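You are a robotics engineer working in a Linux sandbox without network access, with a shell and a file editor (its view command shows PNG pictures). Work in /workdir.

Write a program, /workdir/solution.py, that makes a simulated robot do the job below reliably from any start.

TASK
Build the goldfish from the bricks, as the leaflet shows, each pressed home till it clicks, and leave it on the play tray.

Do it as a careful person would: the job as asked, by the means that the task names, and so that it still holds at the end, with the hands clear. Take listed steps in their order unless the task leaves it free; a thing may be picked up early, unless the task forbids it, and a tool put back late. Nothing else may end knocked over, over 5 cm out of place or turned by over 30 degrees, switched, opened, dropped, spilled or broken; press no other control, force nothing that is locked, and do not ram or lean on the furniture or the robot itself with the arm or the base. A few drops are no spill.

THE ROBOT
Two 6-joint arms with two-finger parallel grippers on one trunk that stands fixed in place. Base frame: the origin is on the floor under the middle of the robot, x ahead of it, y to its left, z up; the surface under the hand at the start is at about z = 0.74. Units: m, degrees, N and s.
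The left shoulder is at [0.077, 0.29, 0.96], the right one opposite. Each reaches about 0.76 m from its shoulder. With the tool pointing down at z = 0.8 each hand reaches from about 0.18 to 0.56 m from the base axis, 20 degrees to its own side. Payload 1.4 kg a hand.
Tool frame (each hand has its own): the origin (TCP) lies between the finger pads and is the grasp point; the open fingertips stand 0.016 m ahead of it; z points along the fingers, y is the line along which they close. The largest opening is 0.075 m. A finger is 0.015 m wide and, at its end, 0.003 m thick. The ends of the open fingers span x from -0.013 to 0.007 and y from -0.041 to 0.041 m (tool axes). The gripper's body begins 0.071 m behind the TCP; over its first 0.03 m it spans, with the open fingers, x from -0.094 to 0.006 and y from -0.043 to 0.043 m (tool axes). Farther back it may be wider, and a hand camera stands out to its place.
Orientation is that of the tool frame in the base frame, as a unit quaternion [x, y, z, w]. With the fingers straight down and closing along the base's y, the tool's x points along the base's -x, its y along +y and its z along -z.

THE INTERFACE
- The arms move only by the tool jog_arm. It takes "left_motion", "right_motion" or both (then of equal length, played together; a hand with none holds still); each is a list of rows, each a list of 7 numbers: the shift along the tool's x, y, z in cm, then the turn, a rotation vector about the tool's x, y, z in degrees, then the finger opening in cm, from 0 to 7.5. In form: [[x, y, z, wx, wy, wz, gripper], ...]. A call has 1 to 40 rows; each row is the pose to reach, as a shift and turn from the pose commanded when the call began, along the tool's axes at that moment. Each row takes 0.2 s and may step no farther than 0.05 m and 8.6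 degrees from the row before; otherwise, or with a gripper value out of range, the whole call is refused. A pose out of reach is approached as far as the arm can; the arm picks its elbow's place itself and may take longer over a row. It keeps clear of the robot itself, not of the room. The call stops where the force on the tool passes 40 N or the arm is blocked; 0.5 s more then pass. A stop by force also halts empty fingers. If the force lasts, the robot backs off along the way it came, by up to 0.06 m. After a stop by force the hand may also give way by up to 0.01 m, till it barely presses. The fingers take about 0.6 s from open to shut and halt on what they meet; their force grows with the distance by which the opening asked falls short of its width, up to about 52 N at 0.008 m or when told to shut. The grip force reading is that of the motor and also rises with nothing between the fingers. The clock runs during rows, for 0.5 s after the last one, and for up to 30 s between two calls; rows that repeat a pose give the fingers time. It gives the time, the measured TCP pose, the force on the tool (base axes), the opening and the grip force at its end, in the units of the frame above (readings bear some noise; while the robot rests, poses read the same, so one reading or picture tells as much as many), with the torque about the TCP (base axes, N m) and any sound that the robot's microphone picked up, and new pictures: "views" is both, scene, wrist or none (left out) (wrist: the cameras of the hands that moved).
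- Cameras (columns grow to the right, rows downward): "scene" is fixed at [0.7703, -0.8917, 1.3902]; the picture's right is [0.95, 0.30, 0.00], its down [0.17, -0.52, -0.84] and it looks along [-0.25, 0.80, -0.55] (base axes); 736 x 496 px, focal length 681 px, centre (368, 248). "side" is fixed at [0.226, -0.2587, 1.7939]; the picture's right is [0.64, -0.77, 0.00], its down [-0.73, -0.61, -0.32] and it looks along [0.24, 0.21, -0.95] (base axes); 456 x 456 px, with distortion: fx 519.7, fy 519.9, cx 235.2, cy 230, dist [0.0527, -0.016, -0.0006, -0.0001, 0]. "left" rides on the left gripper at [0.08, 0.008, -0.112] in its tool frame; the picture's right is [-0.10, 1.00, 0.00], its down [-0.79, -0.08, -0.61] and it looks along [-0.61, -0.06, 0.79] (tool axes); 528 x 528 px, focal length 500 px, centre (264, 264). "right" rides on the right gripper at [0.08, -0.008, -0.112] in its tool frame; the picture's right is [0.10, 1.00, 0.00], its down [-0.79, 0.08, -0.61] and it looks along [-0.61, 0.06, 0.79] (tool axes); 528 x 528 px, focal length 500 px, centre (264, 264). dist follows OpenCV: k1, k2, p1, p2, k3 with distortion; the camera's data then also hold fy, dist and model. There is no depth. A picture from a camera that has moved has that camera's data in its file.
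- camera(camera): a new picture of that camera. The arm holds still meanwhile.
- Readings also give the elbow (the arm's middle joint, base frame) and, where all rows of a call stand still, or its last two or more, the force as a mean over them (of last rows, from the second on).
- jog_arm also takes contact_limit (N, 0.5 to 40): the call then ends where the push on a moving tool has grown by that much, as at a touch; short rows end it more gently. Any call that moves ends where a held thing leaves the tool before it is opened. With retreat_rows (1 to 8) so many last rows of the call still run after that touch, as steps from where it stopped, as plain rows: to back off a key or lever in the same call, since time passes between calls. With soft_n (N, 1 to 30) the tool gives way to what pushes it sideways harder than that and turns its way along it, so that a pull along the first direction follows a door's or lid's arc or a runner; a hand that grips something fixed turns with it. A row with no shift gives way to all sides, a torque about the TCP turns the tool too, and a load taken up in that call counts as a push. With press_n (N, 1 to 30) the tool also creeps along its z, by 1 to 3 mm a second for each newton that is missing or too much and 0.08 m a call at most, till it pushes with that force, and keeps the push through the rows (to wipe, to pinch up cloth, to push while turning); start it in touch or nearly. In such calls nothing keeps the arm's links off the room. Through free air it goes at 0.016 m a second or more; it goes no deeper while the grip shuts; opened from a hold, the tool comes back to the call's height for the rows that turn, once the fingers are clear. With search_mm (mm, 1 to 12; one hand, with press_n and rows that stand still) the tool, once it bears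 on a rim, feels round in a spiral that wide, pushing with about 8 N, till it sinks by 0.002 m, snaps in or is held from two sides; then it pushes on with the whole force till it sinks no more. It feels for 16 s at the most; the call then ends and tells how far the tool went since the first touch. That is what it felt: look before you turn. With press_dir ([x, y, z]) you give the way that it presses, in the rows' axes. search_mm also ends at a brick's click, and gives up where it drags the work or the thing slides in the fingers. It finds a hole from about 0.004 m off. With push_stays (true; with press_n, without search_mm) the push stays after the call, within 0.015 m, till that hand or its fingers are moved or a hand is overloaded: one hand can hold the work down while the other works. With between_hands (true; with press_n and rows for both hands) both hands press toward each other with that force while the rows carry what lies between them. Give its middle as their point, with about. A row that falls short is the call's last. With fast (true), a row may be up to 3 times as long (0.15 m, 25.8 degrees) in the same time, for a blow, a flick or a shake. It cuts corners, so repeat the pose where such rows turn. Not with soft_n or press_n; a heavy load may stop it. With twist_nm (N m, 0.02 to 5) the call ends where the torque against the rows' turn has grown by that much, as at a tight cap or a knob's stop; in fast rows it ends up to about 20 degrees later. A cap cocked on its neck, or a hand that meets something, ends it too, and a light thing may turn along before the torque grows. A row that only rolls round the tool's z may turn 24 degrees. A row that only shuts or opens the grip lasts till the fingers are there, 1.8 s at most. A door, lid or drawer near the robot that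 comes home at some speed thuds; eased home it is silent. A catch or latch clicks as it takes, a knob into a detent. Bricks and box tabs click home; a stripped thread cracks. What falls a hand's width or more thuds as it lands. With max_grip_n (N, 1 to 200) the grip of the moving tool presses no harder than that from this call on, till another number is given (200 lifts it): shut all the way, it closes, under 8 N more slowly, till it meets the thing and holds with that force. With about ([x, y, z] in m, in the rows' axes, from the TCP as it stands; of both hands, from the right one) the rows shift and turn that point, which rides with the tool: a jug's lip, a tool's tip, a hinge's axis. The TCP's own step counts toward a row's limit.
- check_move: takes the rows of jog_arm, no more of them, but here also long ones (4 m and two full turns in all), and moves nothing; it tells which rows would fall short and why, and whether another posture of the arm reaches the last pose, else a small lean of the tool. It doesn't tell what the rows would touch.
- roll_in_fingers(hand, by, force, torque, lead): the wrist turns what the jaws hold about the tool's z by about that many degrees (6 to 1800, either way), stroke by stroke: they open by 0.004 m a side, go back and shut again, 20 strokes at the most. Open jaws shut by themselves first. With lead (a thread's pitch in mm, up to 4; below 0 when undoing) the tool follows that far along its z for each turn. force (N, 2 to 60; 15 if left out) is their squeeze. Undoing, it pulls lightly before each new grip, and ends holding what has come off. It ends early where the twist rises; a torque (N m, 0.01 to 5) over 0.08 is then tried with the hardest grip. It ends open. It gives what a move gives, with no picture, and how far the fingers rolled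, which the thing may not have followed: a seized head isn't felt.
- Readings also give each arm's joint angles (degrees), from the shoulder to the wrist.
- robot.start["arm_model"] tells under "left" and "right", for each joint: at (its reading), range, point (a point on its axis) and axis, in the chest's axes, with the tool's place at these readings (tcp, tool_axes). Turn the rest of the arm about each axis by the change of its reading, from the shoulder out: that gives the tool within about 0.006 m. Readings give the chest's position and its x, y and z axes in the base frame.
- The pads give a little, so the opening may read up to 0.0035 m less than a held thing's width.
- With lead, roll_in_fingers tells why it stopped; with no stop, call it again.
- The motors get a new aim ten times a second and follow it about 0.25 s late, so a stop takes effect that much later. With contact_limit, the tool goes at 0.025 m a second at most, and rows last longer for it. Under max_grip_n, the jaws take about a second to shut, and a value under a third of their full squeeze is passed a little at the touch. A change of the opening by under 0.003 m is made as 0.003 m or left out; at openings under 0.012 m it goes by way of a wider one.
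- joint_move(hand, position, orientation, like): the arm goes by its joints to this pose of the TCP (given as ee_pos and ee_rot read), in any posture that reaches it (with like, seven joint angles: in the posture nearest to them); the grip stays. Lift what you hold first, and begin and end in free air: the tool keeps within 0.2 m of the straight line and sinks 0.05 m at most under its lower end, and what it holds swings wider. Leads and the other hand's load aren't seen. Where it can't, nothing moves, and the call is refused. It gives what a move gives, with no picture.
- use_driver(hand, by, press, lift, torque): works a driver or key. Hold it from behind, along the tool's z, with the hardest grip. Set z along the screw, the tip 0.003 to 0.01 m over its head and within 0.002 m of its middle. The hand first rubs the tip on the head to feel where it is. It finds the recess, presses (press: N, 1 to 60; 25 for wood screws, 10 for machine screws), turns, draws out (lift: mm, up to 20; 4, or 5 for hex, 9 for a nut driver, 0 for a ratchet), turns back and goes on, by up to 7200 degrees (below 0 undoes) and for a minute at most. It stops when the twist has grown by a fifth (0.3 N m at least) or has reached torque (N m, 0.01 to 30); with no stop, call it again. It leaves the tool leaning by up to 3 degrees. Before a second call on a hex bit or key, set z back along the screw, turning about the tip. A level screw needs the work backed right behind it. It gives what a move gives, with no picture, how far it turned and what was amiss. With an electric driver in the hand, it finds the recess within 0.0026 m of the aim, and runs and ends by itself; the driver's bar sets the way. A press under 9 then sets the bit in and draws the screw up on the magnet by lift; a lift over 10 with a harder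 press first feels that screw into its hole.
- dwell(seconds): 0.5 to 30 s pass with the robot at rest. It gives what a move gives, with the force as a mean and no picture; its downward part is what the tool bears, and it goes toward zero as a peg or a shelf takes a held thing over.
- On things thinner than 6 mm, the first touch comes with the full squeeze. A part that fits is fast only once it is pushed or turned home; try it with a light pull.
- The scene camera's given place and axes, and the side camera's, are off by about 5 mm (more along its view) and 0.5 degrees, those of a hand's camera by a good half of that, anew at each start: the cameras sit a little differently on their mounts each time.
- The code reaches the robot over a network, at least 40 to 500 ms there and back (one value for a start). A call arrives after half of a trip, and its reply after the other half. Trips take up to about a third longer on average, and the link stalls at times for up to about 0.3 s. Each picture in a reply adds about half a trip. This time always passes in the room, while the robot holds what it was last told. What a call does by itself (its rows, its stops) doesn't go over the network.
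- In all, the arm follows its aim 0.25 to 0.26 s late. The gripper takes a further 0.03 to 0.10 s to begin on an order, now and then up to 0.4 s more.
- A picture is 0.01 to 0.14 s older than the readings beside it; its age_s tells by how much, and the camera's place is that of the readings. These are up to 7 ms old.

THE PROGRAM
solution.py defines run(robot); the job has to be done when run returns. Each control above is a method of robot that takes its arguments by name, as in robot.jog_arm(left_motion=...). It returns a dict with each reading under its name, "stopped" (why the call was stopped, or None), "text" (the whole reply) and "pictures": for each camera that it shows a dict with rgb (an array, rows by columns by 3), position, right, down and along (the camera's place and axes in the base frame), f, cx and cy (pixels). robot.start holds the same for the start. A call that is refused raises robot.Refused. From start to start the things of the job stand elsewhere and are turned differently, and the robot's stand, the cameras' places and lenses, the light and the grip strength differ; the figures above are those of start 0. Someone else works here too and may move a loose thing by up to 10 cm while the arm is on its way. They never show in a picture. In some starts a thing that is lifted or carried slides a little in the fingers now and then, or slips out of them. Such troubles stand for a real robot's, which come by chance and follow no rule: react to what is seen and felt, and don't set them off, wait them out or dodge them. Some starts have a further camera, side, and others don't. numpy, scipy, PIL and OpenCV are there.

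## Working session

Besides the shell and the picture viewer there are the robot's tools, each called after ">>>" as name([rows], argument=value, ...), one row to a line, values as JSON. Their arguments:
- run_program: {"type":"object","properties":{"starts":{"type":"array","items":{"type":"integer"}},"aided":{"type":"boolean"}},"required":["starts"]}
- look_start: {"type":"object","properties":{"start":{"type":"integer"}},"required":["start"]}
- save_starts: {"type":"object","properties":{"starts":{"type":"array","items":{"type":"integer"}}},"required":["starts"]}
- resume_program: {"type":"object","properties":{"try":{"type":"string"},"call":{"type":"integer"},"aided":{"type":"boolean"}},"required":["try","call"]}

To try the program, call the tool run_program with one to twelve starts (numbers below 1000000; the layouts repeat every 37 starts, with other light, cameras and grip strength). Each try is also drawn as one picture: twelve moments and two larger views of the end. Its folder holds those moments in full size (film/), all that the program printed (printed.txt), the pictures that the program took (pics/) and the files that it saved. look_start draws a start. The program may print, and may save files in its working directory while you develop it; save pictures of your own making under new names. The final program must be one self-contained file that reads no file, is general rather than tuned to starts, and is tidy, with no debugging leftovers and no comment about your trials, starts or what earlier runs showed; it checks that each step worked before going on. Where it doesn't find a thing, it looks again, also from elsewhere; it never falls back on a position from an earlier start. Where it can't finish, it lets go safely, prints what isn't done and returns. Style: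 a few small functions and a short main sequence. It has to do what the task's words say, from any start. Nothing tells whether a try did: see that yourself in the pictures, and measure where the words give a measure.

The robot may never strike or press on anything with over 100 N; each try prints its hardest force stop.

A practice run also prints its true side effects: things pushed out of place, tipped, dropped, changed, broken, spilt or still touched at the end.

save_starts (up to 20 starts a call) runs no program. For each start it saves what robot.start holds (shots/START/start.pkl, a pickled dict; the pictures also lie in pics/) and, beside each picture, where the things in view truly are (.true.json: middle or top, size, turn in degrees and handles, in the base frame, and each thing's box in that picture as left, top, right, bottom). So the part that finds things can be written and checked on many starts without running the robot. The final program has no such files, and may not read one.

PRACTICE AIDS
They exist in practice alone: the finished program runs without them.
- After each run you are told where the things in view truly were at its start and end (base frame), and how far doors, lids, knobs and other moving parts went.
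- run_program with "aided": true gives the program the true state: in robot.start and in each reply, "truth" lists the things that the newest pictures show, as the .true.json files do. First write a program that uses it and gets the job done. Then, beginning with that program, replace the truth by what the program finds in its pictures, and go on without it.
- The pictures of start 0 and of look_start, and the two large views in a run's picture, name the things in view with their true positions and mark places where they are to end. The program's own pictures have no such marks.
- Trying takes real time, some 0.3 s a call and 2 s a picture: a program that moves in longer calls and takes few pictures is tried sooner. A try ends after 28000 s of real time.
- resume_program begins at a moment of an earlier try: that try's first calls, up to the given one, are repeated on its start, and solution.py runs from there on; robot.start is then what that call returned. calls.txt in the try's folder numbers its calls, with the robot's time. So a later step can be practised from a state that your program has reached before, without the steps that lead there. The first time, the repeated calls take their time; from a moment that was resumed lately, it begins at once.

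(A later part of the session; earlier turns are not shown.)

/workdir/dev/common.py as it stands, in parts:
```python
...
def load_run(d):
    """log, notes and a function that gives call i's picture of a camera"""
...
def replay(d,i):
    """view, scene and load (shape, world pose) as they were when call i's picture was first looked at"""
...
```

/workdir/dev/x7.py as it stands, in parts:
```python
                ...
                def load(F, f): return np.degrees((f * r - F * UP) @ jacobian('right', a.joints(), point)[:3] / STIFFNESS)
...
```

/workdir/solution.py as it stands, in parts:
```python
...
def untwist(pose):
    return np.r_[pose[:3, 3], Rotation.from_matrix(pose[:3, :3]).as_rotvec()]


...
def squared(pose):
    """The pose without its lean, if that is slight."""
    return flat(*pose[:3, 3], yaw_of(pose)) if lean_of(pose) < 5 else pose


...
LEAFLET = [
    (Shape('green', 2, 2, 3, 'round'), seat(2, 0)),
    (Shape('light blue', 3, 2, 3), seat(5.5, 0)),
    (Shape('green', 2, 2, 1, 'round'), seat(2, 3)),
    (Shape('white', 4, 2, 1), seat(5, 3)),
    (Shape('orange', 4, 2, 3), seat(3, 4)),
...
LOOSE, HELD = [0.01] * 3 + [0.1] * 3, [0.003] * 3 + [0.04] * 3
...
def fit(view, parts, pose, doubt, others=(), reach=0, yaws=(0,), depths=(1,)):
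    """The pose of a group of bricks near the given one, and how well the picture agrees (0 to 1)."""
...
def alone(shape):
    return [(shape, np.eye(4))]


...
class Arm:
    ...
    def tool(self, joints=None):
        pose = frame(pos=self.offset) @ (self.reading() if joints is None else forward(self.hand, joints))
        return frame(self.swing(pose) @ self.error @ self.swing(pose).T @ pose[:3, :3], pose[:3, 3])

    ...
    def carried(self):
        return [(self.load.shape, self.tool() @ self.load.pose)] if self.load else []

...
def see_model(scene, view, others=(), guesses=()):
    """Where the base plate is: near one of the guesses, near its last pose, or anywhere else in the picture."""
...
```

```bash
cd /workdir && cat dev/resume.py dev/x4.py; cat dev/e46.py
```

```text
def restore(robot, run, call):
    log, notes = pickle.load(open(f'/workdir/runs/{run}/log.pkl', 'rb'))
    st = [n for n in notes if n[0] <= call and n[2]][-1][2]
    robot.start = {**robot.start, 'pictures': {c: robot.camera(camera=c)['pictures'][c] for c in ('left', 'right', 'scene')}}
    job = Job(robot)
    for a in job.arms:
        B = st['arms'][a.hand]; a.error, a.offset, a.mount, a.lags, a.clicks, a.opening, a.adrift = B['error'], B['offset'], B['mount'], B['lags'], B['clicks'], B['opening'], True
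        a.load = B['load'] and Brick(LEAFLET[B['load'][0]][0], *B['load'][1:])
    sc = job.scene = Scene(job.arms, st['tray'], st['base']); sc.merit = st['merit']
    sc.loose = [Brick(LEAFLET[k][0], p, s) for k, p, s in st['loose']]; sc.built = alone(BASE) + [(LEAFLET[k][0], p) for k, p in st['built']]
    job.arm, job.ready = job.arms[HANDS.index(st['hand'])], True
    return job
def tell(robot, ref=None):
    T = {t['name']: t for t in robot.camera(camera='scene')['truth'] if 'tray' not in t['name']}
    if ref: print('   ', [(n, (1000 * (np.array(t['centre']) - ref[n]['centre'])).round().astype(int).tolist(), t['tilt']) for n, t in T.items() if 'centre' in t and n in ref and norm(np.array(t['centre']) - ref[n]['centre']) > .0015])
    return T
def hear(arm): return ' '.join(l[7:] for l in arm.reply['text'].splitlines() if l.startswith('heard'))
def push(arm, pose, point, F):
    goal = arm.joints_for(pose) + np.degrees(np.degrees((arm.axes() @ F) @ arm.rates(point)[:3]) / STIFFNESS)
    with suppress(Stopped): arm.play([*np.linspace(arm.command, goal, 5)[1:], goal])
def clasp(job, col, z):
    sc = job.scene; opts = []
    for yaw in (0, 180):
        for tilt in TILTS[1:6]:
            G = Grip(yaw, tilt, ((col - 5) * PITCH, 0, z), .0355, 0)
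            opts += [(strain(a, sc.base @ G.pose) + G.cost + 2 * (a is not job.arm), a, G) for a in job.arms if sc.room_for(G, sc.base)]
    c, arm, G = min(opts, key=lambda o: o[0])
    reach_model(job, arm, G); arm.grip(0); return arm
def _run(robot):
    job = restore(robot, '019_start527', 654); sc = job.scene
    for col, lev in ((3.3, 8), (1.5, 7), (2.5, 5), (6.9, 8), (7.5, 8), (5, 10), (6.9, 5), (4.5, 11), (6.5, 11), (7.1, 11), (0.8, 8)):
        try: arm = clasp(job, col, (lev + 1) * PLATE + 0.006)
        except ValueError: print(col, lev, 'no room'); continue
        out = [('shut', hear(arm))]; t = arm.tool(); p = apply(t, FINGERTIP * UP)
        for f in (8, 16, 24, 31, 36, 16, 0):
            if f <= (36 if 1 < col < 7.2 else 16): push(arm, t, p, -f * UP); out.append((round(arm.value('ft_force')[2]), hear(arm)))
        arm.grip(0.045); out.append(('open', hear(arm))); arm.move(raised(t, 0.04))
        print(col, lev, ' '.join(f'{a}{":" * bool(b)}{b}' for a, b in out), [(t['name'], t['centre'][2]) for t in robot.camera(camera='scene')['truth'] if t.get('tilt')])
from common import *
from solution import *
for d in sorted(glob.glob('/workdir/runs/'+sys.argv[1]+'*')):
    log,notes=pickle.load(open(d+'/log.pkl','rb')); L=[l.split() for l in open(d+'/trace.txt') if len(l.split())>1]
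    steps=[(int(w[0]),w[2]) for w in L if w[1]=='STEP']; tag={}
    for w in L:
        if w[0].isdigit() and w[1] not in('heard:','load'): tag.setdefault(int(w[0]),w[1])
    for i,(name,kw,r,*_) in enumerate(log):
        h=[l for l in r.get('text','').split('\n') if l.startswith('heard')]
        if h and 'pop' in h[0]:
            hand='left' if 'left_motion' in kw else 'right'; st=[s for c,s in steps if c<i][-1]
            nxt=[(j-i,[l[7:] for l in log[j][2]['text'].split('\n') if l.startswith('heard')][0],tag.get(j,'')) for j in range(max(i-6,1),min(i+40,len(log))) if j!=i and 'heard' in log[j][2]['text']][:3]
            print(d[-12:],i,'step',st,tag.get(i,'?'),h[0][7:],'open',round(kw[hand+'_motion'][-1][-1],1),np.array(r[hand+'_ft_force']),nxt)
```

```bash
cd /workdir && sed -n 440,527p runs/019_start505/trace.txt | cut -c1-170; cd dev; python e46.py 01[789] | cut -c1-220
```

```text
369 STEP 16 red 2x3 sloped brick
369  take red 2x3 sloped brick left yaw 0 tilt 36 tip [ 0.    0.   10.53] at [597.5  80.1 744.  -77.9   0. ]
371   see red 2x3 sloped brick [-1.86 -9.19 -1.93  0.23 -0.43  0.01] 0.56
372   see red 2x3 sloped brick [ 0.13 -0.39 -0.3   0.21  0.97  0.1 ] 0.55
373   see red 2x3 sloped brick [-1.98  1.31 -0.13 -0.23  0.75 -0.04] 0.58
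373   straddled [-0.34 -0.73  0.39  0.26 -1.36 -0.1 ]
375     load [ 0.53 -0.63  0.54 -0.14 -0.28 -0.29] 0.62
375   held [-0.84 -0.23 -0.07 -0.09  1.17 -0.3 ] 0.62 0.0306
375  put_down [443.8  13.9 744.  -47.    0. ]
376     load [ 0.09  0.31  0.53  0.63 -1.29  0.77] 0.57
379   see red 2x3 sloped brick [ 0.13  0.23  0.09  0.6   0.   -0.24] 0.59
379  take red 2x3 sloped brick right yaw -180 tilt 2 tip [0.   0.   7.21] at [443.7  15.3 744.  -47.    0. ]
381   see red 2x3 sloped brick [ 0.06 -1.64 -0.04 -0.1  -0.96 -0.46] 0.66
382   see red 2x3 sloped brick [ 1.38  0.15  0.57  0.06 -0.69 -0.39] 0.6
383   see red 2x3 sloped brick [ 0.75 -0.13 -0.41  0.04  0.04  0.06] 0.58
383   straddled [-0.05  0.35 -0.8   0.35 -1.87  0.18]
385     load [-0.23 -0.22  0.48  0.49 -0.18 -0.18] 0.55
385   held [ 0.91  0.07 -0.53  0.15 -2.06 -0.09] 0.55 0.0307
387 level right [-0.17 -2.77 -1.64] [-0.23 -1.5   2.02] [ 484.2 -125.1  744.   -77.     0. ]
387     finish  [ 1.12  2.14 17.09 17.03  0.29  0.23] d -0.27 m 0.53 0.6 F 0.9
388     come_ne [-4.06 -0.6   8.5   8.42 -0.01  0.5 ] d -0.27 m 0.53 0.61 F 0.8
388   attempt aim 0.0 0.0 away [0. 0. 0.] side -1 q [20. 49. 65. 70. -4. 95.]
389     line_up [-5.63  0.45  6.51  6.29 -0.13  0.82] d -0.27 m 0.52 0.62 F -1.0
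390     line_up [-5.54 -0.62  5.11  4.96 -0.09  0.63] d -0.27 m 0.51 0.61 F -0.9
391     line_up [-4.61 -0.14  9.52  9.41 -0.12  0.31] d -0.27 m 0.52 0.62 F 0.3
392     draw_in [-1.28 -0.07  5.01  4.86 -0.14  0.47] d -0.27 m 0.52 0.61 F 3.3
393     draw_in [-1.23 -0.35  4.56  4.43 -0.14  0.38] d 0.25 m 0.51 0.6 F 3.1
394     draw_in [ 0.55 -0.58  4.15  3.97 -0.16  0.62] d 0.77 m 0.5 0.61 F 2.0
395     draw_in [ 0.34 -0.55  3.94  3.77 -0.06  0.55] d 0.77 m 0.51 0.61 F 4.3
396     draw_in [-0.14 -0.03  2.72  2.56 -0.02  0.56] d 0.77 m 0.51 0.61 F 3.1
397     press_h [-0.21 -0.31 -0.28 -0.39 -0.22  0.34] d 0.77 m 0.53 0.61 F 20.7
398     press_h [-0.2  -0.33 -0.37 -0.48 -0.18  0.32] d 0.77 m 0.53 0.61 F 26.9
401   checked 0.63 0.07 1
404   straddled [-0.06  0.1  -4.51 -0.32 -0.2   0.07]
406     heard: pop
408  tamped [5.5 3. ] 101 True unclicked 2
408   checked 0.6 0.35 2
411   straddled [-2.49 -0.12 -3.94 -0.28 -0.02  0.23]
418  tamped [7.5 2.5] 82 True unclicked 2
421   straddled [-1.91 -0.19 -4.06 -0.44  0.37  0.  ]
428  tamped [7.5 3.5] 82 True unclicked 2
431   straddled [ 0.17  0.14 -5.12  0.11 -0.24  0.07]
438  tamped [6.5 3. ] 82 True unclicked 2
438 DONE 16 unclicked 2 merit 0.58 clock 1280.9 real 2402
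438 STEP 17 orange 2x2 sloped brick
438  take orange 2x2 sloped brick right yaw -270 tilt 23 tip [0.   0.   3.54] at [ 594.8 -249.3  744.   -79.9    0. ]
439   see orange 2x2 sloped brick [-5.68 -0.53 -3.69 -0.02 -1.62 -0.18] 0.64
440   see orange 2x2 sloped brick [-3.9  -0.77  0.99 -0.26  0.44  0.51] 0.61
441   see orange 2x2 sloped brick [ 0.28  0.1  -0.13 -0.17 -0.32 -0.13] 0.6
441   straddled [ 1.09 -0.38 -1.25 -1.01 -0.35  0.33]
443     load [0.94 0.44 0.19 0.35 0.49 0.3 ] 0.64
443   held [ 0.09  2.13  0.13 -0.1  -0.36  0.37] 0.64 0.0307
443  put_down [ 550.1 -261.1  744.   -77.     0. ]
444     load [-0.02  0.1  -0.03  0.08  0.07  0.15] 0.59
447   see orange 2x2 sloped brick [ 0.78  0.47  0.53 -0.38 -1.83 -0.84] 0.61
447  take orange 2x2 sloped brick right yaw 0 tilt 9 tip [0.   0.   7.94] at [ 549.6 -261.2  744.   -77.8    0. ]
448   see orange 2x2 sloped brick [ 0.27 -5.01 -0.1  -0.64 -1.65  0.55] 0.71
449   see orange 2x2 sloped brick [-1.37  0.49 -0.44  0.22  0.09  0.38] 0.71
450   see orange 2x2 sloped brick [-0.1  -1.69  0.36 -0.08 -0.05 -0.02] 0.7
450   straddled [-0.81  0.72  2.31 -0.21  1.46  0.2 ]
452     load [-0.81 -0.15  0.67 -0.69  0.24 -0.81] 0.68
452   held [-1.26 -0.48  3.26 -0.93 -1.38 -0.66] 0.68 0.0307
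453 level right [-0.04 -2.82 -1.65] [-0.23 -1.5   2.05] [ 482.9 -122.3  744.   -76.9    0. ]
453     finish  [-0.67  1.8  31.95 31.89 -0.19  0.35] d 0.05 m 0.69 0.59 F -0.8
454     come_ne [-3.65 -2.11 10.76 10.72  0.12  0.21] d 0.05 m 0.67 0.63 F 0.7
454   attempt aim 0.0 0.0 away [-0.05 -1.    0.  ] side -1 q [16. 47. 68. 68. -8. 91.]
455     line_up [-5.37 -1.08  8.85  8.81  0.01  0.17] d 0.05 m 0.67 0.59 F 0.0
456     line_up [-3.33  0.66  8.83  8.72  0.15  0.7 ] d 0.05 m 0.68 0.62 F -0.4
457     line_up [-4.12 -0.91  6.62  6.57  0.12  0.24] d 0.05 m 0.67 0.59 F -0.4
458     line_up [-4.61  0.62  5.3   5.2   0.14  0.66] d 0.05 m 0.68 0.6 F 0.7
459     line_up [-5.2  -0.54  9.52  9.39  0.05  0.64] d 0.05 m 0.69 0.6 F 0.2
460     line_up [-4.18  0.02  8.93  8.76  0.11  0.92] d 0.05 m 0.68 0.6 F -1.4
461     draw_in [-0.12  0.41  4.1   3.86  0.09  1.31] d 0.05 m 0.69 0.6 F 2.8
462     press_h [-0.04  0.29  1.12  1.   -0.13  0.59] d 0.05 m 0.69 0.6 F 17.5
463     press_h [-0.06  0.26  1.    0.94 -0.11  0.3 ] d 0.05 m 0.69 0.6 F 23.3
466   checked 0.68 0.32 3
468   straddled [-0.49 -1.29 -6.44 -0.1   0.06 -0.39]
471     heard: click
475  tamped [6.5 3. ] 101 True unclicked 2
475   checked 0.66 0.18 2
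478   straddled [-0.47 -0.4  -4.8  -0.19  0.03  0.15]
479     heard: click
485  tamped [5.5 3. ] 101 True unclicked 1
488   straddled [ 1.58 -1.21 -2.1  -0.14  0.04  0.15]
493  tamped [0.5 3. ] 82 True unclicked 1
496   straddled [-0.11 -0.23 -4.26 -0.15 -0.31  0.13]
503  tamped [2. 3.] 73 True unclicked 1
503 DONE 17 unclicked 1 merit 0.58 clock 1443.5 real 2693
017_start408 80 step 3 draw_in pop open 0.0 [-1.6  0.9  4.2] [(1, 'click, click', 'press_h'), (28, 'click', 'press_h')]
017_start408 342 step 13 ? pop open 4.5 [-3.6  0.1 -0.3] [(-2, 'click', 'press_h'), (6, 'click', ''), (34, 'click', 'press_h')]
017_start409 279 step 12 press_h pop open 0.0 [ 1.1  2.4 26.9] [(-2, 'click', 'find_model'), (5, 'click, pop, click', 'find_model')]
017_start409 284 step 12 find_model click, pop, click open 0.0 [-3.7 -2.2 31.1] [(-5, 'pop', 'press_h')]
017_start413 355 step 10 ? click, pop open 0.5 [ 1.6 -1.5  8.6] [(1, 'click', ''), (23, 'click', 'press_h')]
017_start413 404 step 12 ? click, pop open 0.0 [-3.8  1.6  1.5] [(8, 'click', ''), (30, 'click', '')]
017_start425 324 step 14 press_h click, pop open 0.0 [ 1.2 -0.7 12.5] [(8, 'click', '')]
018_start448 324 step 12 find_model pop, click open 0.0 [-2.8  1.5 16.5] []
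018_start448 473 step 15 ? pop open 1.3 [-1.4  0.3  0.1] [(-6, 'click', 'press_h'), (15, 'click', 'draw_in'), (17, 'click', 'press_h')]
018_start450 541 step 15 draw_in pop open 0.0 [-4.3 -1.4  4.4] [(3, 'click', 'press_h')]
018_start457 243 step 10 ? click, pop open 0.0 [2.8 0.  0.9] [(7, 'click', ''), (21, 'click', 'press_h')]
018_start457 291 step 12 press_h pop open 0.0 [ 1.9  1.6 18.5] [(2, 'click', ''), (12, 'pop', 'TROUBLE')]
018_start457 303 step 12 TROUBLE pop open 0.5 [0.3 0.8 1.1] []
018_start462 386 step 14 ? pop open 1.3 [-0.5  0.7  0.4] [(-2, 'click', 'press_h'), (6, 'click', '')]
018_start464 262 step 12 ? pop open 0.0 [0.1 0.6 1.1] [(8, 'click', 'press_h'), (35, 'click', '')]
018_start464 383 step 15 press_h pop open 0.0 [ 0.1  0.3 13.7] [(3, 'click', 'back_of')]
018_start464 430 step 15 press_h pop open 0.0 [ 1.5 -1.6 15.9] [(8, 'click', ''), (22, 'click', '')]
018_start468 353 step 16 ? pop, pop open 0.0 [ 4.4 -1.2  0.4] [(34, 'click, click', ''), (39, 'click', '')]
018_start475 326 step 13 press_h click, pop open 0.0 [-3.   0.7 11.5] [(8, 'click', ''), (36, 'click', 'press_h')]
018_start475 416 step 15 press_h click, pop open 0.0 [ 3.1 -1.1 13.2] [(3, 'pop', ''), (7, 'click', ''), (12, 'click', '')]
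018_start475 419 step 15 ? pop open 1.3 [ 3.9 -1.9  3.2] [(-3, 'click, pop', 'press_h'), (4, 'click', ''), (9, 'click', '')]
018_start479 296 step 14 ? pop open 1.3 [ 0.7 -0.7  0. ] [(-2, 'click', 'press_h'), (5, 'click', ''), (11, 'pop', '')]
018_start479 307 step 15 ? pop open 2.2 [-1.   1.4  0.6] [(-6, 'click', ''), (15, 'click', 'press_h'), (38, 'click', '')]
018_start480 167 step 6 press_h click, pop open 0.0 [-5.3 -2.2 17.4] [(1, 'click', 'press_h')]
019_start486 216 step 10 see pop open 4.5 [-1.4  2.2  5.4] [(1, 'pop', 'see'), (13, 'click', ''), (19, 'click', '')]
019_start486 217 step 10 see pop open 4.5 [-1.8  1.7  3.6] [(-1, 'pop', 'see'), (12, 'click', ''), (18, 'click', '')]
019_start487 315 step 12 press_h pop, click open 0.0 [ 3.1 -1.3 18.6] [(19, 'click', ''), (36, 'click', 'press_h')]
019_start487 372 step 14 ? pop open 1.9 [-0.6 -0.3 -0.3] [(-2, 'click', 'press_h'), (5, 'click', ''), (27, 'click', 'press_h')]
019_start494 369 step 16 ? pop open 0.0 [ 3.4 -0.5  2.7] [(-6, 'click', 'press_h'), (21, 'pop', 'draw_in'), (23, 'click', 'press_h')]
019_start494 390 step 16 draw_in pop open 0.0 [ 1.2 -0.6  5.9] [(2, 'click', 'press_h'), (18, 'click', '')]
019_start494 465 step 17 press_h pop, click open 0.0 [-0.4 -0.7 18. ] [(-1, 'click', 'draw_in'), (6, 'click', '')]
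019_start497 148 step 6 press_h click, pop open 0.0 [-1.8  0.8 21.4] [(1, 'click', ''), (21, 'click', 'press_h')]
019_start497 354 step 15 press_h click, pop open 0.0 [ 2.  -2.6 12.5] [(1, 'click, pop', 'press_h'), (8, 'click', ''), (24, 'click', 'press_h')]
019_start497 355 step 15 press_h click, pop open 0.0 [ 1.8 -0.2 17.7] [(-1, 'click, pop', 'press_h'), (7, 'click', ''), (23, 'click', 'press_h')]
019_start505 406 step 16 ? pop open 0.5 [-0.1  0.3  7.3] []
019_start512 257 step 10 ? pop open 0.0 [0.9 0.3 1.8] [(-1, 'click', 'press_h'), (5, 'click', ''), (30, 'click', 'press_h')]
019_start512 327 step 12 draw_in pop open 0.0 [0.8 0.4 3.8] []
019_start512 534 step 14 line_up pop open 0.0 [ 1.3  0.6 -0.3] [(11, 'pop', 'back_of')]
019_start512 545 step 14 back_of pop open 0.0 [ 0.3  0.6 -1. ] []
019_start512 606 step 14 ? pop open 0.5 [ 4.9  3.3 14. ] [(5, 'click', '')]
019_start512 667 step 16 ? pop open 0.0 [-0.5  1.   0.1] [(-6, 'click', ''), (13, 'click', 'line_up'), (20, 'click', 'press_h')]
019_start517 174 step 6 find_model click, pop open 0.0 [ 3.2  3.4 17.1] [(1, 'click', 'press_h'), (2, 'pop, click', ''), (17, 'click', 'press_h')]
019_start517 176 step 6 ? pop, click open 0.0 [1.4 1.7 3.7] [(-2, 'click, pop', 'find_model'), (-1, 'click', 'press_h'), (15, 'click', 'press_h')]
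019_start517 489 step 15 ? pop open 0.0 [ 0.4 -1.7  0.7] [(7, 'click', ''), (8, 'click', '')]
019_start522 106 step 4 press_h pop open 0.0 [-2.2  1.7 23.9] [(-3, 'click', 'draw_in'), (24, 'pop', 'TROUBLE')]
019_start522 130 step 4 TROUBLE pop open 0.0 [ 1.3 -1.   6.8] [(28, 'pop', 'TROUBLE')]
019_start522 158 step 4 TROUBLE pop open 0.0 [-3.5  0.6  7.9] []
019_start527 118 step 5 press_h pop open 0.0 [ 0.6 -1.5 25.4] [(2, 'click', ''), (37, 'click', 'press_h')]
019_start527 301 step 12 press_h click, pop open 0.0 [-2.   0.  16.6] [(8, 'click', ''), (33, 'click', ''), (35, 'pop', 'tamped')]
019_start527 336 step 13 tamped pop open 0.5 [-0.6  0.6 -1.6] [(-2, 'click', '')]
019_start527 422 step 14 sound pop open 0.0 [-3.6  0.7  7.9] [(11, 'click', 'draw_in'), (22, 'pop, pop', 'sound')]
019_start527 444 step 14 sound pop, pop open 0.0 [-1.2  1.9  4.1] [(20, 'click', 'sound')]
019_start527 490 step 14 press_h click, pop open 0.0 [ 2.9 -1.3 12.4] [(10, 'click', ''), (38, 'pop, pop', 'press_h')]
019_start527 528 step 15 press_h pop, pop open 0.0 [-2.6  1.5  9.6] [(3, 'click', 'press_h'), (5, 'click', ''), (13, 'pop, pop', '')]
019_start527 541 step 15 ? pop, pop open 0.5 [-0.6 -1.4 20.8] []
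019_start527 626 step 17 ? pop open 0.5 [-0.8 -0.4  5.1] []
```

```bash
cd /workdir/dev && cat > e60.py <<'E'
"""seatings that ended without a click, and what brought it"""
from common import *
import re
rows={}
for d in sorted(glob.glob('/workdir/runs/'+sys.argv[1]+'*')):
    log,notes=pickle.load(open(d+'/log.pkl','rb')); L=[l for l in open(d+'/trace.txt') if len(l.split())>1]
    net=np.cumsum([sum(l.count('click')-l.count('pop') for l in r[2].get('text','').split('\n') if l.startswith('heard')) for r in log])
    st=None
    for k,l in enumerate(L):
        w=l.split()
        if w[1]=='STEP': st,c0,last=int(w[2]),int(w[0]),None
        if w[1]=='press_h': last=l
        if w[1]=='DONE' and last:
            c=int(last.split()[0]); rows.setdefault(st,[0,[]]); rows[st][0]+=1
            if net[c]<=net[c0]:
                nx=[i for i in range(c+1,int(w[0])+1) if net[i]>net[i-1]]
                def F(i): h='left' if 'left_motion' in log[i][1] else 'right'; return round(log[i][2][h+'_ft_force'][2])
                rows[st][1].append(f"{d[-3:]}:{F(c)}>"+(f"+{nx[0]-c}@{F(nx[0])}" if nx else 'NONE'))
for s in sorted(rows): print(s,rows[s][0],' '.join(rows[s][1]))
E
python e60.py 01[6789]; cd ..; for d in runs/01[789]*; do echo $d $(grep -h -E "built\.|Not done|weren't heard" $d/printed.txt | cut -c1-60); done
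```

```text
1 42 480:23>+8@7
2 41 375:36>NONE 497:26>+10@22 527:26>+1@2
3 40 
4 37 
5 39 527:29>+1@3
6 39 371:16>NONE 413:22>+6@4 487:22>+6@2 497:21>+1@1
7 38 
8 36 
9 35 
10 35 370:26>NONE 373:27>NONE 390:26>NONE 408:22>+7@4 413:22>+9@16 415:22>+8@13 448:21>+7@4 457:21>+8@4 464:23>+8@13 465:22>+9@15 486:22>+2@-1 494:24>+8@9 497:22>+8@6 501:22>+8@7 517:23>+12@29 527:21>+10@22
11 35 
12 32 413:23>+9@16 425:23>+1@1 431:22>+6@4 464:17>+27@12 479:21>+6@2 486:22>+8@6 487:23>+18@20 494:23>+18@12 497:22>+6@5 512:24>+17@22 517:22>+18@12 527:22>+7@6
13 33 371:12>NONE t29:19>+9@13 409:18>+8@3 413:18>+7@5 425:14>+16@13 475:20>+7@8 486:19>+7@3 497:18>+8@14 505:19>+1@4 527:16>+7@4
14 32 370:14>NONE 383:23>NONE 390:14>NONE 425:15>+7@5 497:17>+9@14
15 25 408:14>NONE 413:23>+13@29 450:16>NONE 462:17>+2@0 464:19>+7@9 475:18>+6@4 479:12>+23@3 486:14>+2@0 497:18>+7@4 505:13>+1@1 512:16>+2@2 517:16>+8@6 527:22>+2@1
16 24 431:26>+8@7 465:26>+9@22 468:26>+9@22 494:26>+16@4 505:27>NONE 531:26>+10@28
17 24 408:25>NONE 413:22>+10@23 446:22>+7@7 448:24>+7@6 450:22>+6@4 475:22>+10@22 497:25>+10@23 505:23>+8@13 527:22>NONE
runs/017_start29 The goldfish is built.
runs/017_start408 All bricks are in place, but 2 of them weren't heard to clic
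runs/017_start409 Not done; still to be fitted: black 1x1 round brick, red 2x3
runs/017_start412 Not done; still to be fitted: orange 2x4 plate, orange 2x3 p
runs/017_start413 The goldfish is built.
runs/017_start415 Not done; still to be fitted: black 1x1 round brick, red 2x3
runs/017_start420 Not done; still to be fitted: black 1x1 round brick, black 1
runs/017_start425 Not done; still to be fitted: black 1x1 round brick, red 2x3
runs/017_start427 Not done; still to be fitted: green 2x2 round brick, light b
runs/017_start430 Not done; still to be fitted: green 2x2 round brick, light b
runs/017_start431 The goldfish is built.
runs/017_start443 Not done; still to be fitted: light blue 2x3 brick, green 2x
runs/018_start446 The goldfish is built.
runs/018_start448 All bricks are in place, but 1 of them weren't heard to clic
runs/018_start449 Not done; still to be fitted: orange 2x3 plate, orange 2x2 s
runs/018_start450 The goldfish is built.
runs/018_start457 Not done; still to be fitted: red 2x2 sloped brick, white 1x
runs/018_start462 The goldfish is built.
runs/018_start464 Not done; still to be fitted: red 2x3 sloped brick, orange 2
runs/018_start465 The goldfish is built.
runs/018_start468 The goldfish is built.
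runs/018_start475 The goldfish is built.
runs/018_start479 The goldfish is built.
runs/018_start480 Not done; still to be fitted: yellow 2x4 plate, orange 2x4 p
runs/019_start486 The goldfish is built.
runs/019_start487 The goldfish is built.
runs/019_start494 The goldfish is built.
runs/019_start497 The goldfish is built.
runs/019_start501 Not done; still to be fitted: white 1x2 brick, black 1x1 rou
runs/019_start505 All bricks are in place, but 1 of them weren't heard to clic
runs/019_start512 The goldfish is built.
runs/019_start517 The goldfish is built.
runs/019_start522 Not done; still to be fitted: white 2x4 plate, orange 2x4 br
runs/019_start523 The goldfish is built.
runs/019_start527 All bricks are in place, but 6 of them weren't heard to clic
runs/019_start531 The goldfish is built.
```

```bash
cd /workdir && cat dev/x1.py; cat dev/x2.py | head -30; for r in 020 021 024; do echo == $r; cut -c1-250 runs/${r}_start527/printed.txt | head -24; done
```

```text
def _run(robot):
    job = restore(robot, '019_start527', 654); sc = job.scene
    T = tell(robot)
    for n, t in T.items(): print(n, t.get('centre'), t.get('yaw'), t.get('tilt'), t.get('foot_top_z'))
    for k in (16, 15, 11):
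        shape, place = LEAFLET[k]; opts = []
        for g in grips(shape):
            if g.yaw % 180 == 0 and norm(g.tip[:2]) < .001:
                G = Grip(g.yaw + yaw_of(place), g.tilt, apply(place, g.tip - (0.006, 0, 0)), g.width + .004, 0)
                opts += [(strain(a, sc.base @ G.pose) + G.cost, a, G) for a in job.arms if sc.room_for(G, sc.base)]
        c, arm, G = min(opts, key=lambda o: o[0]); print('lift', shape.name, c)
        reach_model(job, arm, G); n = arm.clicks; print(arm.grip(0)); t = arm.tool()
        arm.move(raised(t, 0.02), look=True); tell(robot, T)
        arm.move(raised(t, -0.002), look=True); arm.grip(0.045); arm.move(raised(t, 0.04), look=True); print('back', arm.clicks - n); T = tell(robot, T)
def hear(arm): return ' '.join(l[7:] for l in arm.reply['text'].splitlines() if l.startswith('heard'))
def push(arm, pose, point, F):
    goal = arm.joints_for(pose) + np.degrees(np.degrees((arm.axes() @ F) @ arm.rates(point)[:3]) / STIFFNESS)
    with suppress(Stopped): arm.play([*np.linspace(arm.command, goal, 5)[1:], goal])
def _run(robot):
    job = restore(robot, '019_start527', 654); sc = job.scene
    for k in (15, 16):
        shape, place = LEAFLET[k]; opts = []
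        for g in grips(shape):
            if g.yaw % 180 == 0 and norm(g.tip[:2]) < .001:
                G = Grip(g.yaw + yaw_of(place), g.tilt, apply(place, g.tip - (0.006, 0, 0)), g.width + .004, 0)
                opts += [(strain(a, sc.base @ G.pose) + G.cost, a, G) for a in job.arms if sc.room_for(G, sc.base)]
        c, arm, G = min(opts, key=lambda o: o[0]); print('rock', shape.name, c)
        reach_model(job, arm, G); arm.grip(0); print('shut', hear(arm)); t = arm.tool(); p = apply(t, FINGERTIP * UP)
        for F in [(0, 0, -10), (0, 0, -20), (0, 0, -30), (0, 4, -30), (0, -4, -30), (4, 0, -30), (-4, 0, -30), (0, 0, -30), (0, 0, -10), (0, 3, -10), (0, -3, -10), (0, 0, -5), (0, 0, 0)]:
            push(arm, t, p, sc.base[:3, :3] @ F); print(F, (np.array(arm.value('ft_force')) @ sc.base[:3, :3]).round(), hear(arm))
        arm.grip(0.045); print('open', hear(arm)); arm.move(raised(t, 0.04), look=True)
        print([(n, t['tilt']) for n, t in tell(robot).items() if t['tilt']])
    for col, row, lev, top in ((5, 1.5, 8, 14), (5, 4.5, 8, 14), (5.5, 2.5, 14, 30), (5.5, 3.5, 14, 30), (6.5, 2.5, 14, 30), (6.5, 3.5, 14, 30), (8.5, 3, 8, 10)):
        spot = seat(col, lev, row=row)[:3, 3] + 0.005 * UP; route = tamping_route(sc, spot); out = []
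        if route:
            arm, grip = route; reach_model(job, arm, grip)
            o, _, up = arm.axes() @ (sc.base @ grip.pose - arm.tool())[:3, 3]
            arm.bear(apply(arm.tool(), FINGERTIP * UP), (o, up - 0.002), (0, -3)); t = arm.tool(); out.append((3, hear(arm)))
            for f in (7, 10, 14, 22, 30):
                if f <= top: push(arm, t, apply(t, FINGERTIP * UP), -f * UP); out.append((f, hear(arm)))
            arm.relax(); out.append((0, hear(arm))); arm.move(raised(arm.tool(), 0.035))
        print('tamp', col, row, out)
== 020
play tray None -97.0 None None
blue base plate [0.467, 0.034, 0.749] 82.0 0 [0.744, 0.755]
light blue two-by-three brick [0.468, 0.041, 0.762] 82.0 0 [0.75, 0.774]
green round brick [0.46, -0.014, 0.762] 172.0 0 [0.75, 0.774]
white two-by-four building plate [0.467, 0.034, 0.775] -98.0 0 [0.77, 0.78]
green round plate [0.46, -0.014, 0.775] -8.0 0 [0.77, 0.78]
orange two-by-four brick [0.463, 0.002, 0.788] 82.0 0 [0.776, 0.8]
orange two-by-three brick [0.471, 0.057, 0.788] 82.0 0 [0.776, 0.799]
yellow two-by-four building plate [0.467, 0.034, 0.801] 172.0 0 [0.795, 0.806]
orange two-by-three building plate [0.473, 0.073, 0.8] 82.0 0 [0.795, 0.806]
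orange two-by-four building plate [0.46, -0.014, 0.801] -98.0 0 [0.795, 0.806]
orange two-by-two brick [0.467, 0.034, 0.813] -98.0 0 [0.802, 0.825]
orange two-by-two sloped brick [0.463, 0.002, 0.813] -98.0 0 [0.802, 0.825]
red two-by-two sloped brick [0.458, -0.03, 0.813] 82.0 0 [0.802, 0.825]
white one-by-two brick [0.471, 0.057, 0.813] 172.0 0 [0.802, 0.825]
black round brick [0.481, 0.072, 0.813] 166.0 0 [0.801, 0.825]
Traceback (most recent call last):
  File "solution.py", line 1959, in run
    try: _run(robot)
         ~~~~^^^^^^^
  File "solution.py", line 1988, in _run
    c, arm, G = min(opts, key=lambda o: o[0]); print('lift', shape.name, c)
                ~~~^^^^^^^^^^^^^^^^^^^^^^^^^^
ValueError: min() iterable argument is empty
== 021
play tray None -97.0 None None
blue base plate [0.467, 0.034, 0.749] 82.0 0 [0.744, 0.755]
light blue two-by-three brick [0.468, 0.041, 0.762] 82.0 0 [0.75, 0.774]
green round brick [0.46, -0.014, 0.762] 172.0 0 [0.75, 0.774]
orange two-by-four brick [0.463, 0.002, 0.788] 82.0 0 [0.776, 0.8]
orange two-by-three brick [0.471, 0.057, 0.788] 82.0 0 [0.776, 0.799]
yellow two-by-four building plate [0.467, 0.034, 0.801] 172.0 0 [0.795, 0.806]
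orange two-by-three building plate [0.473, 0.073, 0.8] 82.0 0 [0.795, 0.806]
orange two-by-four building plate [0.46, -0.014, 0.801] -98.0 0 [0.795, 0.806]
orange two-by-two brick [0.467, 0.034, 0.813] -98.0 0 [0.802, 0.825]
orange two-by-two sloped brick [0.472, 0.066, 0.833] 81.0 1 [0.821, 0.845]
red two-by-two sloped brick [0.458, -0.03, 0.813] 82.0 0 [0.802, 0.825]
white one-by-two brick [0.471, 0.057, 0.813] 172.0 0 [0.802, 0.825]
red two-by-three sloped brick [0.466, 0.026, 0.833] -98.0 1 [0.821, 0.845]
green soccer jersey [0.35, 0.802, 0.772] None None None
lift orange 2x2 sloped brick 0.0225
0.0308
    [('blue base plate', [-3, 2, 14], 1), ('light blue two-by-three brick', [-3, 3, 14], 1), ('green round brick', [-3, 2, 14], 1), ('orange two-by-four brick', [-3, 2, 14], 1), ('orange two-by-three brick', [-3, 2, 14], 1), ('yellow two-by-four buil
back 0
    [('blue base plate', [-3, 1, 0], 0), ('light blue two-by-three brick', [-3, 2, 0], 0), ('green round brick', [-2, 2, 0], 0), ('orange two-by-four brick', [-3, 2, 0], 0), ('orange two-by-three brick', [-3, 2, 0], 0), ('yellow two-by-four building 
lift red 2x3 sloped brick 0.0225
0.0308
    [('blue base plate', [-1, 1, 20], 0), ('light blue two-by-three brick', [0, 1, 20], 0), ('green round brick', [-1, 1, 20], 0), ('orange two-by-four brick', [-1, 0, 19], 0), ('orange two-by-three brick', [-1, 1, 19], 0), ('yellow two-by-four build
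back 0
== 024
3.3 8 shut 9 15 23 29 33 16 2 open [('orange two-by-two sloped brick', 0.833), ('red two-by-three sloped brick', 0.833)]
1.5 7 shut 7 17 23 28 32 15 0 open [('orange two-by-two sloped brick', 0.833), ('red two-by-three sloped brick', 0.833)]
2.5 5 shut 8 15 24 28 33 17 1 open [('orange two-by-two sloped brick', 0.833), ('red two-by-three sloped brick', 0.833)]
6.9 8 shut 7 16 23:pop 27 32 15 0 open [('orange two-by-three building plate', 0.801), ('white one-by-two brick', 0.813), ('black round brick', 0.813), ('black round brick', 0.813), ('orange two-by-two sloped brick', 0.833)]
7.5 8 shut 8 16 15 -1 open [('white one-by-two brick', 0.813), ('black round brick', 0.813), ('orange two-by-two sloped brick', 0.833)]
5 10 shut 6 14 25 29:click 32 16 0 open [('orange two-by-two sloped brick', 0.833)]
6.9 5 shut 6 15 22 28 33 15 2 open [('orange two-by-two sloped brick', 0.833)]
4.5 11 shut 5 14 24 29 32 15 0 open [('orange two-by-two sloped brick', 0.833)]
6.5 11 shut 8 15 23:click 28 32 18 -1 open []
7.1 11 shut 9 15 23 29 32 17 3 open []
0.8 8 shut 7 17 17 0 open []
real time 581 in calls 567 calls 149 pictures 43 clock None
BUILT 17
```

```bash
cd /workdir && cut -c1-200 runs/022_start527/printed.txt | head -50; grep -n -E "STEP|DONE|tamped|heard|TROUBLE" runs/018_start448/trace.txt | tail -42 | cut -c1-110;  grep -n -E "STEP|DONE|tamped|heard|TROUBLE" runs/017_start408/trace.txt | tail -22 | cut -c1-110
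```

```text
rock red 2x3 sloped brick 0.0225
shut 
(0, 0, -10) [1. 2. 9.] 
(0, 0, -20) [-2. -3. 20.] 
(0, 0, -30) [-3. -1. 28.] click
(0, 4, -30) [-1. -3. 29.] 
(0, -4, -30) [ 1.  5. 29.] 
(4, 0, -30) [-4. -0. 28.] 
(-4, 0, -30) [ 4.  3. 28.] 
(0, 0, -30) [-2. -2. 28.] 
(0, 0, -10) [-2. -4. 12.] 
(0, 3, -10) [-2. -2. 10.] 
(0, -3, -10) [ 2.  4. 10.] 
(0, 0, -5) [3. 6. 3.] 
(0, 0, 0) [-2. -2.  2.] 
open 
[('orange two-by-two sloped brick', 1)]
rock orange 2x2 sloped brick 0.0225
shut 
(0, 0, -10) [0. 1. 9.] 
(0, 0, -20) [ 1.  1. 18.] 
(0, 0, -30) [-1. -2. 28.] click
(0, 4, -30) [-2. -2. 26.] 
(0, -4, -30) [ 1.  5. 29.] 
(4, 0, -30) [-4. -0. 27.] 
(-4, 0, -30) [ 3.  2. 28.] 
(0, 0, -30) [-2. -1. 27.] 
(0, 0, -10) [-1. -3. 12.] 
(0, 3, -10) [-2. -5. 11.] 
(0, -3, -10) [1. 5. 7.] 
(0, 0, -5) [-1. -3.  6.] 
(0, 0, 0) [-1.  0.  3.] 
open 
[('white one-by-two brick', 1), ('black round brick', 1)]
tamp 5 1.5 []
tamp 5 4.5 []
tamp 5.5 2.5 [(3, ''), (7, ''), (10, ''), (14, ''), (22, ''), (30, ''), (0, '')]
tamp 5.5 3.5 [(3, ''), (7, ''), (10, ''), (14, ''), (22, ''), (30, ''), (0, '')]
tamp 6.5 2.5 [(3, ''), (7, ''), (10, ''), (14, ''), (22, ''), (30, ''), (0, '')]
tamp 6.5 3.5 [(3, ''), (7, ''), (10, ''), (14, ''), (22, ''), (30, ''), (0, '')]
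tamp 8.5 3 [(3, ''), (7, ''), (10, ''), (0, '')]
real time 358 in calls 349 calls 95 pictures 31 clock 1798.7
BUILT 17
333:292 STEP 12 red 2x2 sloped brick
373:324     heard: pop, click
375:324 TROUBLE in see_model the base plate isn't where it was
377:327 TROUBLE in see_model the base plate isn't where it was
382:331 STEP 13 red 2x2 sloped brick
384:333 TROUBLE in see_model the base plate isn't where it was
395:342 STEP 13 red 2x2 sloped brick
398:351  tamped red 2x2 sloped brick True unclicked 1
400:358  tamped orange 2x2 brick True unclicked 1
402:366  tamped orange 2x2 sloped brick True unclicked 1
403:366 DONE 12 unclicked 1 merit 0.5 clock 1047.7 real 1895
404:366 STEP 13 white 1x2 brick
407:368 TROUBLE in see_brick the white 1x2 brick isn't where it was
413:372 STEP 13 white 1x2 brick
415:373 TROUBLE in see_brick the white 1x2 brick isn't where it was
421:377 STEP 13 white 1x2 brick
423:378 TROUBLE in see_brick the white 1x2 brick isn't where it was
429:382 STEP 13 white 1x2 brick
431:383 TROUBLE in see_brick the white 1x2 brick isn't where it was
439:389 STEP 13 white 1x2 brick
484:429     heard: click
487:433 DONE 13 unclicked 1 merit 0.6 clock 1247.9 real 2195
488:433 STEP 14 black 1x1 round brick
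521:467     heard: click
523:470 DONE 14 unclicked 1 merit 0.53 clock 1339.4 real 2396
524:470 STEP 15 black 1x1 round brick
529:473     heard: pop
541:488     heard: click
544:490     heard: click
546:493 DONE 15 unclicked 1 merit 0.53 clock 1392.1 real 2489
547:493 STEP 16 red 2x3 sloped brick
581:520     heard: click
588:526 DONE 16 unclicked 1 merit 0.41 clock 1481.0 real 2649
589:526 STEP 17 orange 2x2 sloped brick
609:545     heard: click
610:547  tamped orange 2x2 sloped brick True unclicked 1
612:554  tamped red 2x3 sloped brick True unclicked 1
613:554  tamped black 1x1 round brick False unclicked 1
614:554  tamped black 1x1 round brick False unclicked 1
615:554  tamped white 1x2 brick False unclicked 1
618:562  tamped red 2x2 sloped brick True unclicked 1
619:562 DONE 17 unclicked 1 merit 0.47 clock 1571.3 real 2826
409:379 STEP 15 black 1x1 round brick
412:382 TROUBLE in see_brick the black 1x1 round brick isn't where it was
418:386 STEP 15 black 1x1 round brick
435:416 TROUBLE in take the black 1x1 round brick wasn't gripped squarely
441:420 STEP 15 black 1x1 round brick
449:441 TROUBLE in take the black 1x1 round brick wasn't gripped squarely
455:445 STEP 15 black 1x1 round brick
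476:480  tamped black 1x1 round brick True unclicked 1
478:487  tamped black 1x1 round brick True unclicked 1
480:495  tamped white 1x2 brick True unclicked 1
481:495 DONE 15 unclicked 1 merit 0.58 clock 1246.0 real 2107
482:495 STEP 16 red 2x3 sloped brick
497:506     heard: click
499:509 DONE 16 unclicked 1 merit 0.57 clock 1283.8 real 2175
500:509 STEP 17 orange 2x2 sloped brick
534:552  tamped orange 2x2 sloped brick True unclicked 2
536:560  tamped red 2x3 sloped brick True unclicked 2
537:560  tamped black 1x1 round brick False unclicked 2
538:560  tamped black 1x1 round brick False unclicked 2
539:560  tamped white 1x2 brick False unclicked 2
541:568  tamped red 2x2 sloped brick True unclicked 2
542:568 DONE 17 unclicked 2 merit 0.62 clock 1425.7 real 2470
```

```bash
cd /workdir/dev && cat > e61.py <<'E'
"""pitch bias of slopes: built-in bricks against the plate; and press moments"""
from common import *
from solution import *
res={}
for d in sorted(glob.glob('/workdir/runs/01[89]*')):
    R=load_run(d.split('/')[-1]); log=R[0]; L=[l for l in open(d+'/trace.txt') if len(l.split())>1]
    net=np.cumsum([sum(l.count('click')-l.count('pop') for l in r[2].get('text','').split('\n') if l.startswith('heard')) for r in log])
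    for k,l in enumerate(L):
        w=l.split()
        if w[1]=='STEP': st,c0,last=int(w[2]),int(w[0]),None
        if w[1]=='take': tk=l
        if w[1]=='press_h': last=int(w[0])
        if w[1]=='DONE' and last and st in(10,11,12,16,17):
            try:
                v,sc,a=replay(R,last); base=see_model(sc,v,a.carried()); shape,place=LEAFLET[st-1]
                est=inv(base@place)@a.tool()@a.load.pose
                oth=[(s,base@p) for s,p in sc.built[1:]]
                p,m=fit(v,alone(shape),base@place,LOOSE,oth,reach=8)
            except Exception as e: continue
            t=tk.split(); yaw=t[t.index('yaw')+1]; tilt=t[t.index('tilt')+1]
            h=a.hand; F=np.array(log[last][2][h+'_ft_force']); M=np.array(log[last][2][h+'_moment'])
            S_=base@place; Mc=(M+np.cross(a.tool()[:3,3]-S_[:3,3],F))@S_[:3,:3]
            res.setdefault(st,[]).append(f"{d[-3:]} {yaw:>4} {tilt:>3} {'ok' if net[last]>net[c0] else 'NO'} est {np.degrees(untwist(est)[3:5]).round(1)} fit {np.degrees(untwist(inv(base@place)@p)[3:5]).round(1)} plate {np.degrees(untwist(inv(squared(S_))@S_)[3:5]).round(1)} F {(F@S_[:3,:3]).round()} M {Mc[:2].round(2)}")
for st in (10,11,17):
    print(st); print('\n'.join(sorted(res[st],key=lambda s:s.split()[3])))
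E
timeout 550 python e61.py
```

```text
10
448 -180   2 NO est [ 0.2 -0.4] fit [ 0.  -1.1] plate [-0.5 -0.1] F [-2.  0. 21.] M [-0.22 -0.28]
457 -180  16 NO est [ 0.1 -0.5] fit [-1.6 -1.3] plate [-1.2 -0.6] F [-2. -1. 21.] M [ 0.15 -0.26]
464 -180   2 NO est [-0.1  0.1] fit [ 0.  -1.2] plate [-0.5 -0.1] F [-1. -1. 23.] M [ 0.18 -0.17]
465 -180   2 NO est [-0.   0.2] fit [-0.8  0.4] plate [-0.6 -0.2] F [-1.  0. 22.] M [ 0.22 -0.15]
486 -180  -5 NO est [ 0.4 -0.1] fit [-0.3 -1.3] plate [-1.   1.6] F [-0. -0. 22.] M [-0.18 -0.21]
494 -180   2 NO est [ 0.1 -0.3] fit [-0.1 -1.3] plate [-1.1  0. ] F [-1.  0. 24.] M [-0.3  -0.28]
497    0   2 NO est [ 0.  -0.1] fit [-0.1  0.2] plate [-0.4 -0.1] F [-2. -1. 22.] M [ 0.29 -0.4 ]
501 -180   2 NO est [-0.1  0.1] fit [-1.1 -0.4] plate [-0.6 -0.1] F [ 1. -1. 22.] M [ 0.15 -0.13]
517 -180   9 NO est [ 0.3 -0.1] fit [ 0.3 -0.5] plate [-0.4 -0.4] F [-1. -0. 23.] M [ 0.28 -0.18]
527 -180   9 NO est [ 0.4 -0.3] fit [-0.2 -0.9] plate [-0.9 -0.3] F [ 2. -3. 21.] M [ 0.28 -0.19]
446    0   9 ok est [0.  0.3] fit [-0.6 -0.1] plate [0.4 0.2] F [-1. -2. 18.] M [ 0.23 -0.16]
450 -180  23 ok est [-0.6 -0.6] fit [-0.7 -1. ] plate [ 0.5 -0.4] F [-1.  1. 17.] M [-0.22  0.02]
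462    0  23 ok est [ 0.1 -0.2] fit [ 0.  -0.4] plate [-0.3  0.8] F [ 4.  1. 19.] M [-0.06  0.35]
468 -180  23 ok est [-0.2  0. ] fit [ 0.  -0.7] plate [ 0.4 -0.7] F [-3. -1. 19.] M [-0.04 -0.26]
475 -180  23 ok est [ 0.5 -0.5] fit [ 0.1 -0.6] plate [-0.4 -0.8] F [-2.  3. 18.] M [-0.26 -0.13]
479    0  16 ok est [-0.  -0.1] fit [-0.  0.] plate [-0.7  0.6] F [ 2.  2. 18.] M [-0.3   0.21]
487 -180  23 ok est [-0.1 -0.3] fit [-0.5 -1.2] plate [ 0.8 -0.6] F [ 2.  6. 17.] M [-0.12 -0.04]
505    0   2 ok est [-0.  -0.4] fit [-0.1 -0.5] plate [ 0.3 -0.3] F [ 0. -3. 21.] M [ 0.35 -0.3 ]
512    0 -12 ok est [ 0.2 -0.1] fit [ 0.9 -1.1] plate [ 0.4 -0.7] F [-1. -2. 20.] M [ 0.33 -0.3 ]
523    0  23 ok est [-0.3  0.2] fit [-0. -1.] plate [-0.2  0.8] F [ 4.  1. 20.] M [0.09 0.36]
531 -180   9 ok est [ 0.2 -0.5] fit [-0.1 -1.1] plate [-0.6 -0.2] F [-2.  0. 19.] M [-0.25 -0.31]
11
446 -180   9 ok est [-0.5  0.2] fit [-0.5 -0. ] plate [-0.5  0. ] F [-1. -0. 17.] M [ 0.15 -0.1 ]
448    0   2 ok est [-0.4  0.5] fit [-0.2 -0.3] plate [ 0.5 -0.1] F [ 3. -3. 20.] M [0.24 0.12]
450 -180  23 ok est [-0.1  0.5] fit [-0.2  0.1] plate [-1.2 -1.1] F [ 1. -1. 22.] M [-0.14 -0.11]
457    0   9 ok est [-0.6  0.5] fit [-0.1  0.4] plate [1.  0.1] F [-2.  2. 17.] M [ 0.08 -0.21]
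462 -180  23 ok est [0.1 0.4] fit [0.  0.1] plate [ 0.5 -1.5] F [ 1.  1. 21.] M [ 0.13 -0.14]
464    0   2 ok est [-0.6 -0.2] fit [-1.5 -0.7] plate [ 0.4 -0.1] F [-5.  3. 17.] M [-0.35 -0.07]
465    0   2 ok est [-0.4  0.2] fit [0.2 0.1] plate [0.2 0. ] F [-0.  2. 16.] M [-0.1  -0.04]
468    0   2 ok est [-0.3  0.1] fit [-0.2 -0.4] plate [-0.3 -0.4] F [ 1.  1. 18.] M [0.04 0.16]
475 -180  23 ok est [-0.1  0.5] fit [0.1 0.3] plate [ 0.4 -0.5] F [-2. -1. 19.] M [ 0.19 -0.24]
479    0  16 ok est [-0.1  0.3] fit [-0.  -0.3] plate [0.2 0.2] F [-1.  1. 17.] M [-0.24 -0.18]
486 -180  16 ok est [-0.1  0.4] fit [0.1 0.1] plate [ 0.8 -0.4] F [-2.  1. 23.] M [-0.12 -0.23]
487 -180  23 ok est [-0.4  0.8] fit [-0.3  0.3] plate [-0.8 -0.8] F [ 2. -3. 18.] M [ 0. -0.]
494    0   9 ok est [-0.6  0.4] fit [-0.6 -0.1] plate [ 0.7 -0. ] F [ 3. -2. 18.] M [0.33 0.34]
497    0  16 ok est [-0.3  0.4] fit [-0.3  0. ] plate [0.5 0.1] F [ 1. -2. 18.] M [-0.05 -0.05]
501    0   2 ok est [-0.4  0.3] fit [-0.7 -0.5] plate [ 0.5 -0.2] F [-3.  1. 17.] M [-0.2  -0.31]
505    0   2 ok est [0.2 0.2] fit [ 0.3 -0.8] plate [-0.4 -0.4] F [ 1.  1. 18.] M [-0.14  0.17]
512 -180  23 ok est [ 0.1 -0.1] fit [ 0.2 -0.1] plate [-0.6 -0.9] F [-3.  3. 18.] M [-0.11 -0.21]
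517    0  23 ok est [-0.3  0.8] fit [-0.1  0.1] plate [0.4 0.6] F [-0.  4. 18.] M [-0.36  0.08]
523 -180  16 ok est [0.  0.6] fit [-0.2  0.1] plate [ 0.3 -0.9] F [-2.  0. 18.] M [-0.   -0.22]
527    0  16 ok est [-0.1  0.2] fit [-0.4 -0.3] plate [0.7 0.2] F [ 2. -3. 19.] M [0.33 0.2 ]
531    0  16 ok est [0.1 0.1] fit [-0.1  0. ] plate [1.  1.1] F [ 0.  0. 22.] M [ 0.14 -0.14]
17
446 -180   9 NO est [-0.1  0.2] fit [-0.6 -0.4] plate [-0.7 -0.1] F [ 0. -4. 22.] M [ 0.3  -0.09]
448 -180   9 NO est [-0.2 -1.5] fit [ 0.5 -0.3] plate [0.9 0.1] F [-1.  1. 24.] M [-0.31 -0.29]
450 -180   9 NO est [-0.1  0.2] fit [ 0.3 -0.1] plate [-0.6  0.1] F [-0. -2. 22.] M [ 0.19 -0.14]
475    0  -5 NO est [0.1 0.4] fit [ 0.3 -0.2] plate [ 0.7 -0.7] F [ 0.  1. 21.] M [ 0.06 -0.1 ]
497 -180  16 NO est [0.6 0.1] fit [1.8 0.9] plate [ 0.9 -1. ] F [-0.  2. 25.] M [-0.29 -0.08]
505    0   9 NO est [0.3 0.2] fit [-0.4  0.3] plate [-0.6 -0.3] F [-1. -2. 23.] M [-0.08 -0.14]
527 -180   9 NO est [-0.2 -0.2] fit [0.2 0.8] plate [ 0.8 -0.3] F [-1.  1. 21.] M [-0.16 -0.22]
462 -180   9 ok est [0.1 0.2] fit [ 1.2 -1.2] plate [ 0.5 -0.5] F [-1.  0. 22.] M [-0.2  0.1]
465    0   9 ok est [-0.7  0.1] fit [-1.7 -0.3] plate [0.4 0.2] F [-2.  3. 18.] M [-0.18 -0.13]
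468    0   2 ok est [-0.3  0.3] fit [ 1.3 -0.4] plate [-0.3 -0.4] F [ 1.  2. 21.] M [-0.24 -0.11]
479 -180   9 ok est [-0.2 -0.5] fit [-0.4 -0.8] plate [ 0.5 -0. ] F [-1. -2. 18.] M [ 0.13 -0.12]
486    0   2 ok est [0.1 0.5] fit [0.4 0.3] plate [ 0.3 -0.5] F [-0. -3. 19.] M [ 0.26 -0.17]
487 -180  16 ok est [-0.2  0.6] fit [-1.1 -1.8] plate [-0.7 -0.5] F [-0. -1. 22.] M [0.21 0.06]
494 -180  16 ok est [ 0.5 -0.5] fit [ 0.7 -1.6] plate [ 0.3 -0.6] F [-0.  1. 18.] M [-0.2  -0.09]
512 -180  23 ok est [ 0.1 -0.2] fit [-0.3 -0.4] plate [-0.2 -0.7] F [-2.  4. 19.] M [-0.11 -0.21]
517    0  23 ok est [-0.3  0.4] fit [0.1 1.9] plate [1.1 1.1] F [ 2. -2. 25.] M [0.1  0.25]
523    0  16 ok est [-0.3  0.8] fit [-1.2  0.9] plate [1.3 0. ] F [-1.  2. 18.] M [-0.24  0.05]
531    0  -5 ok est [0.1 0.2] fit [-0.9  0.2] plate [ 0.9 -0.8] F [-0. -1. 24.] M [ 0.28 -0.15]
```

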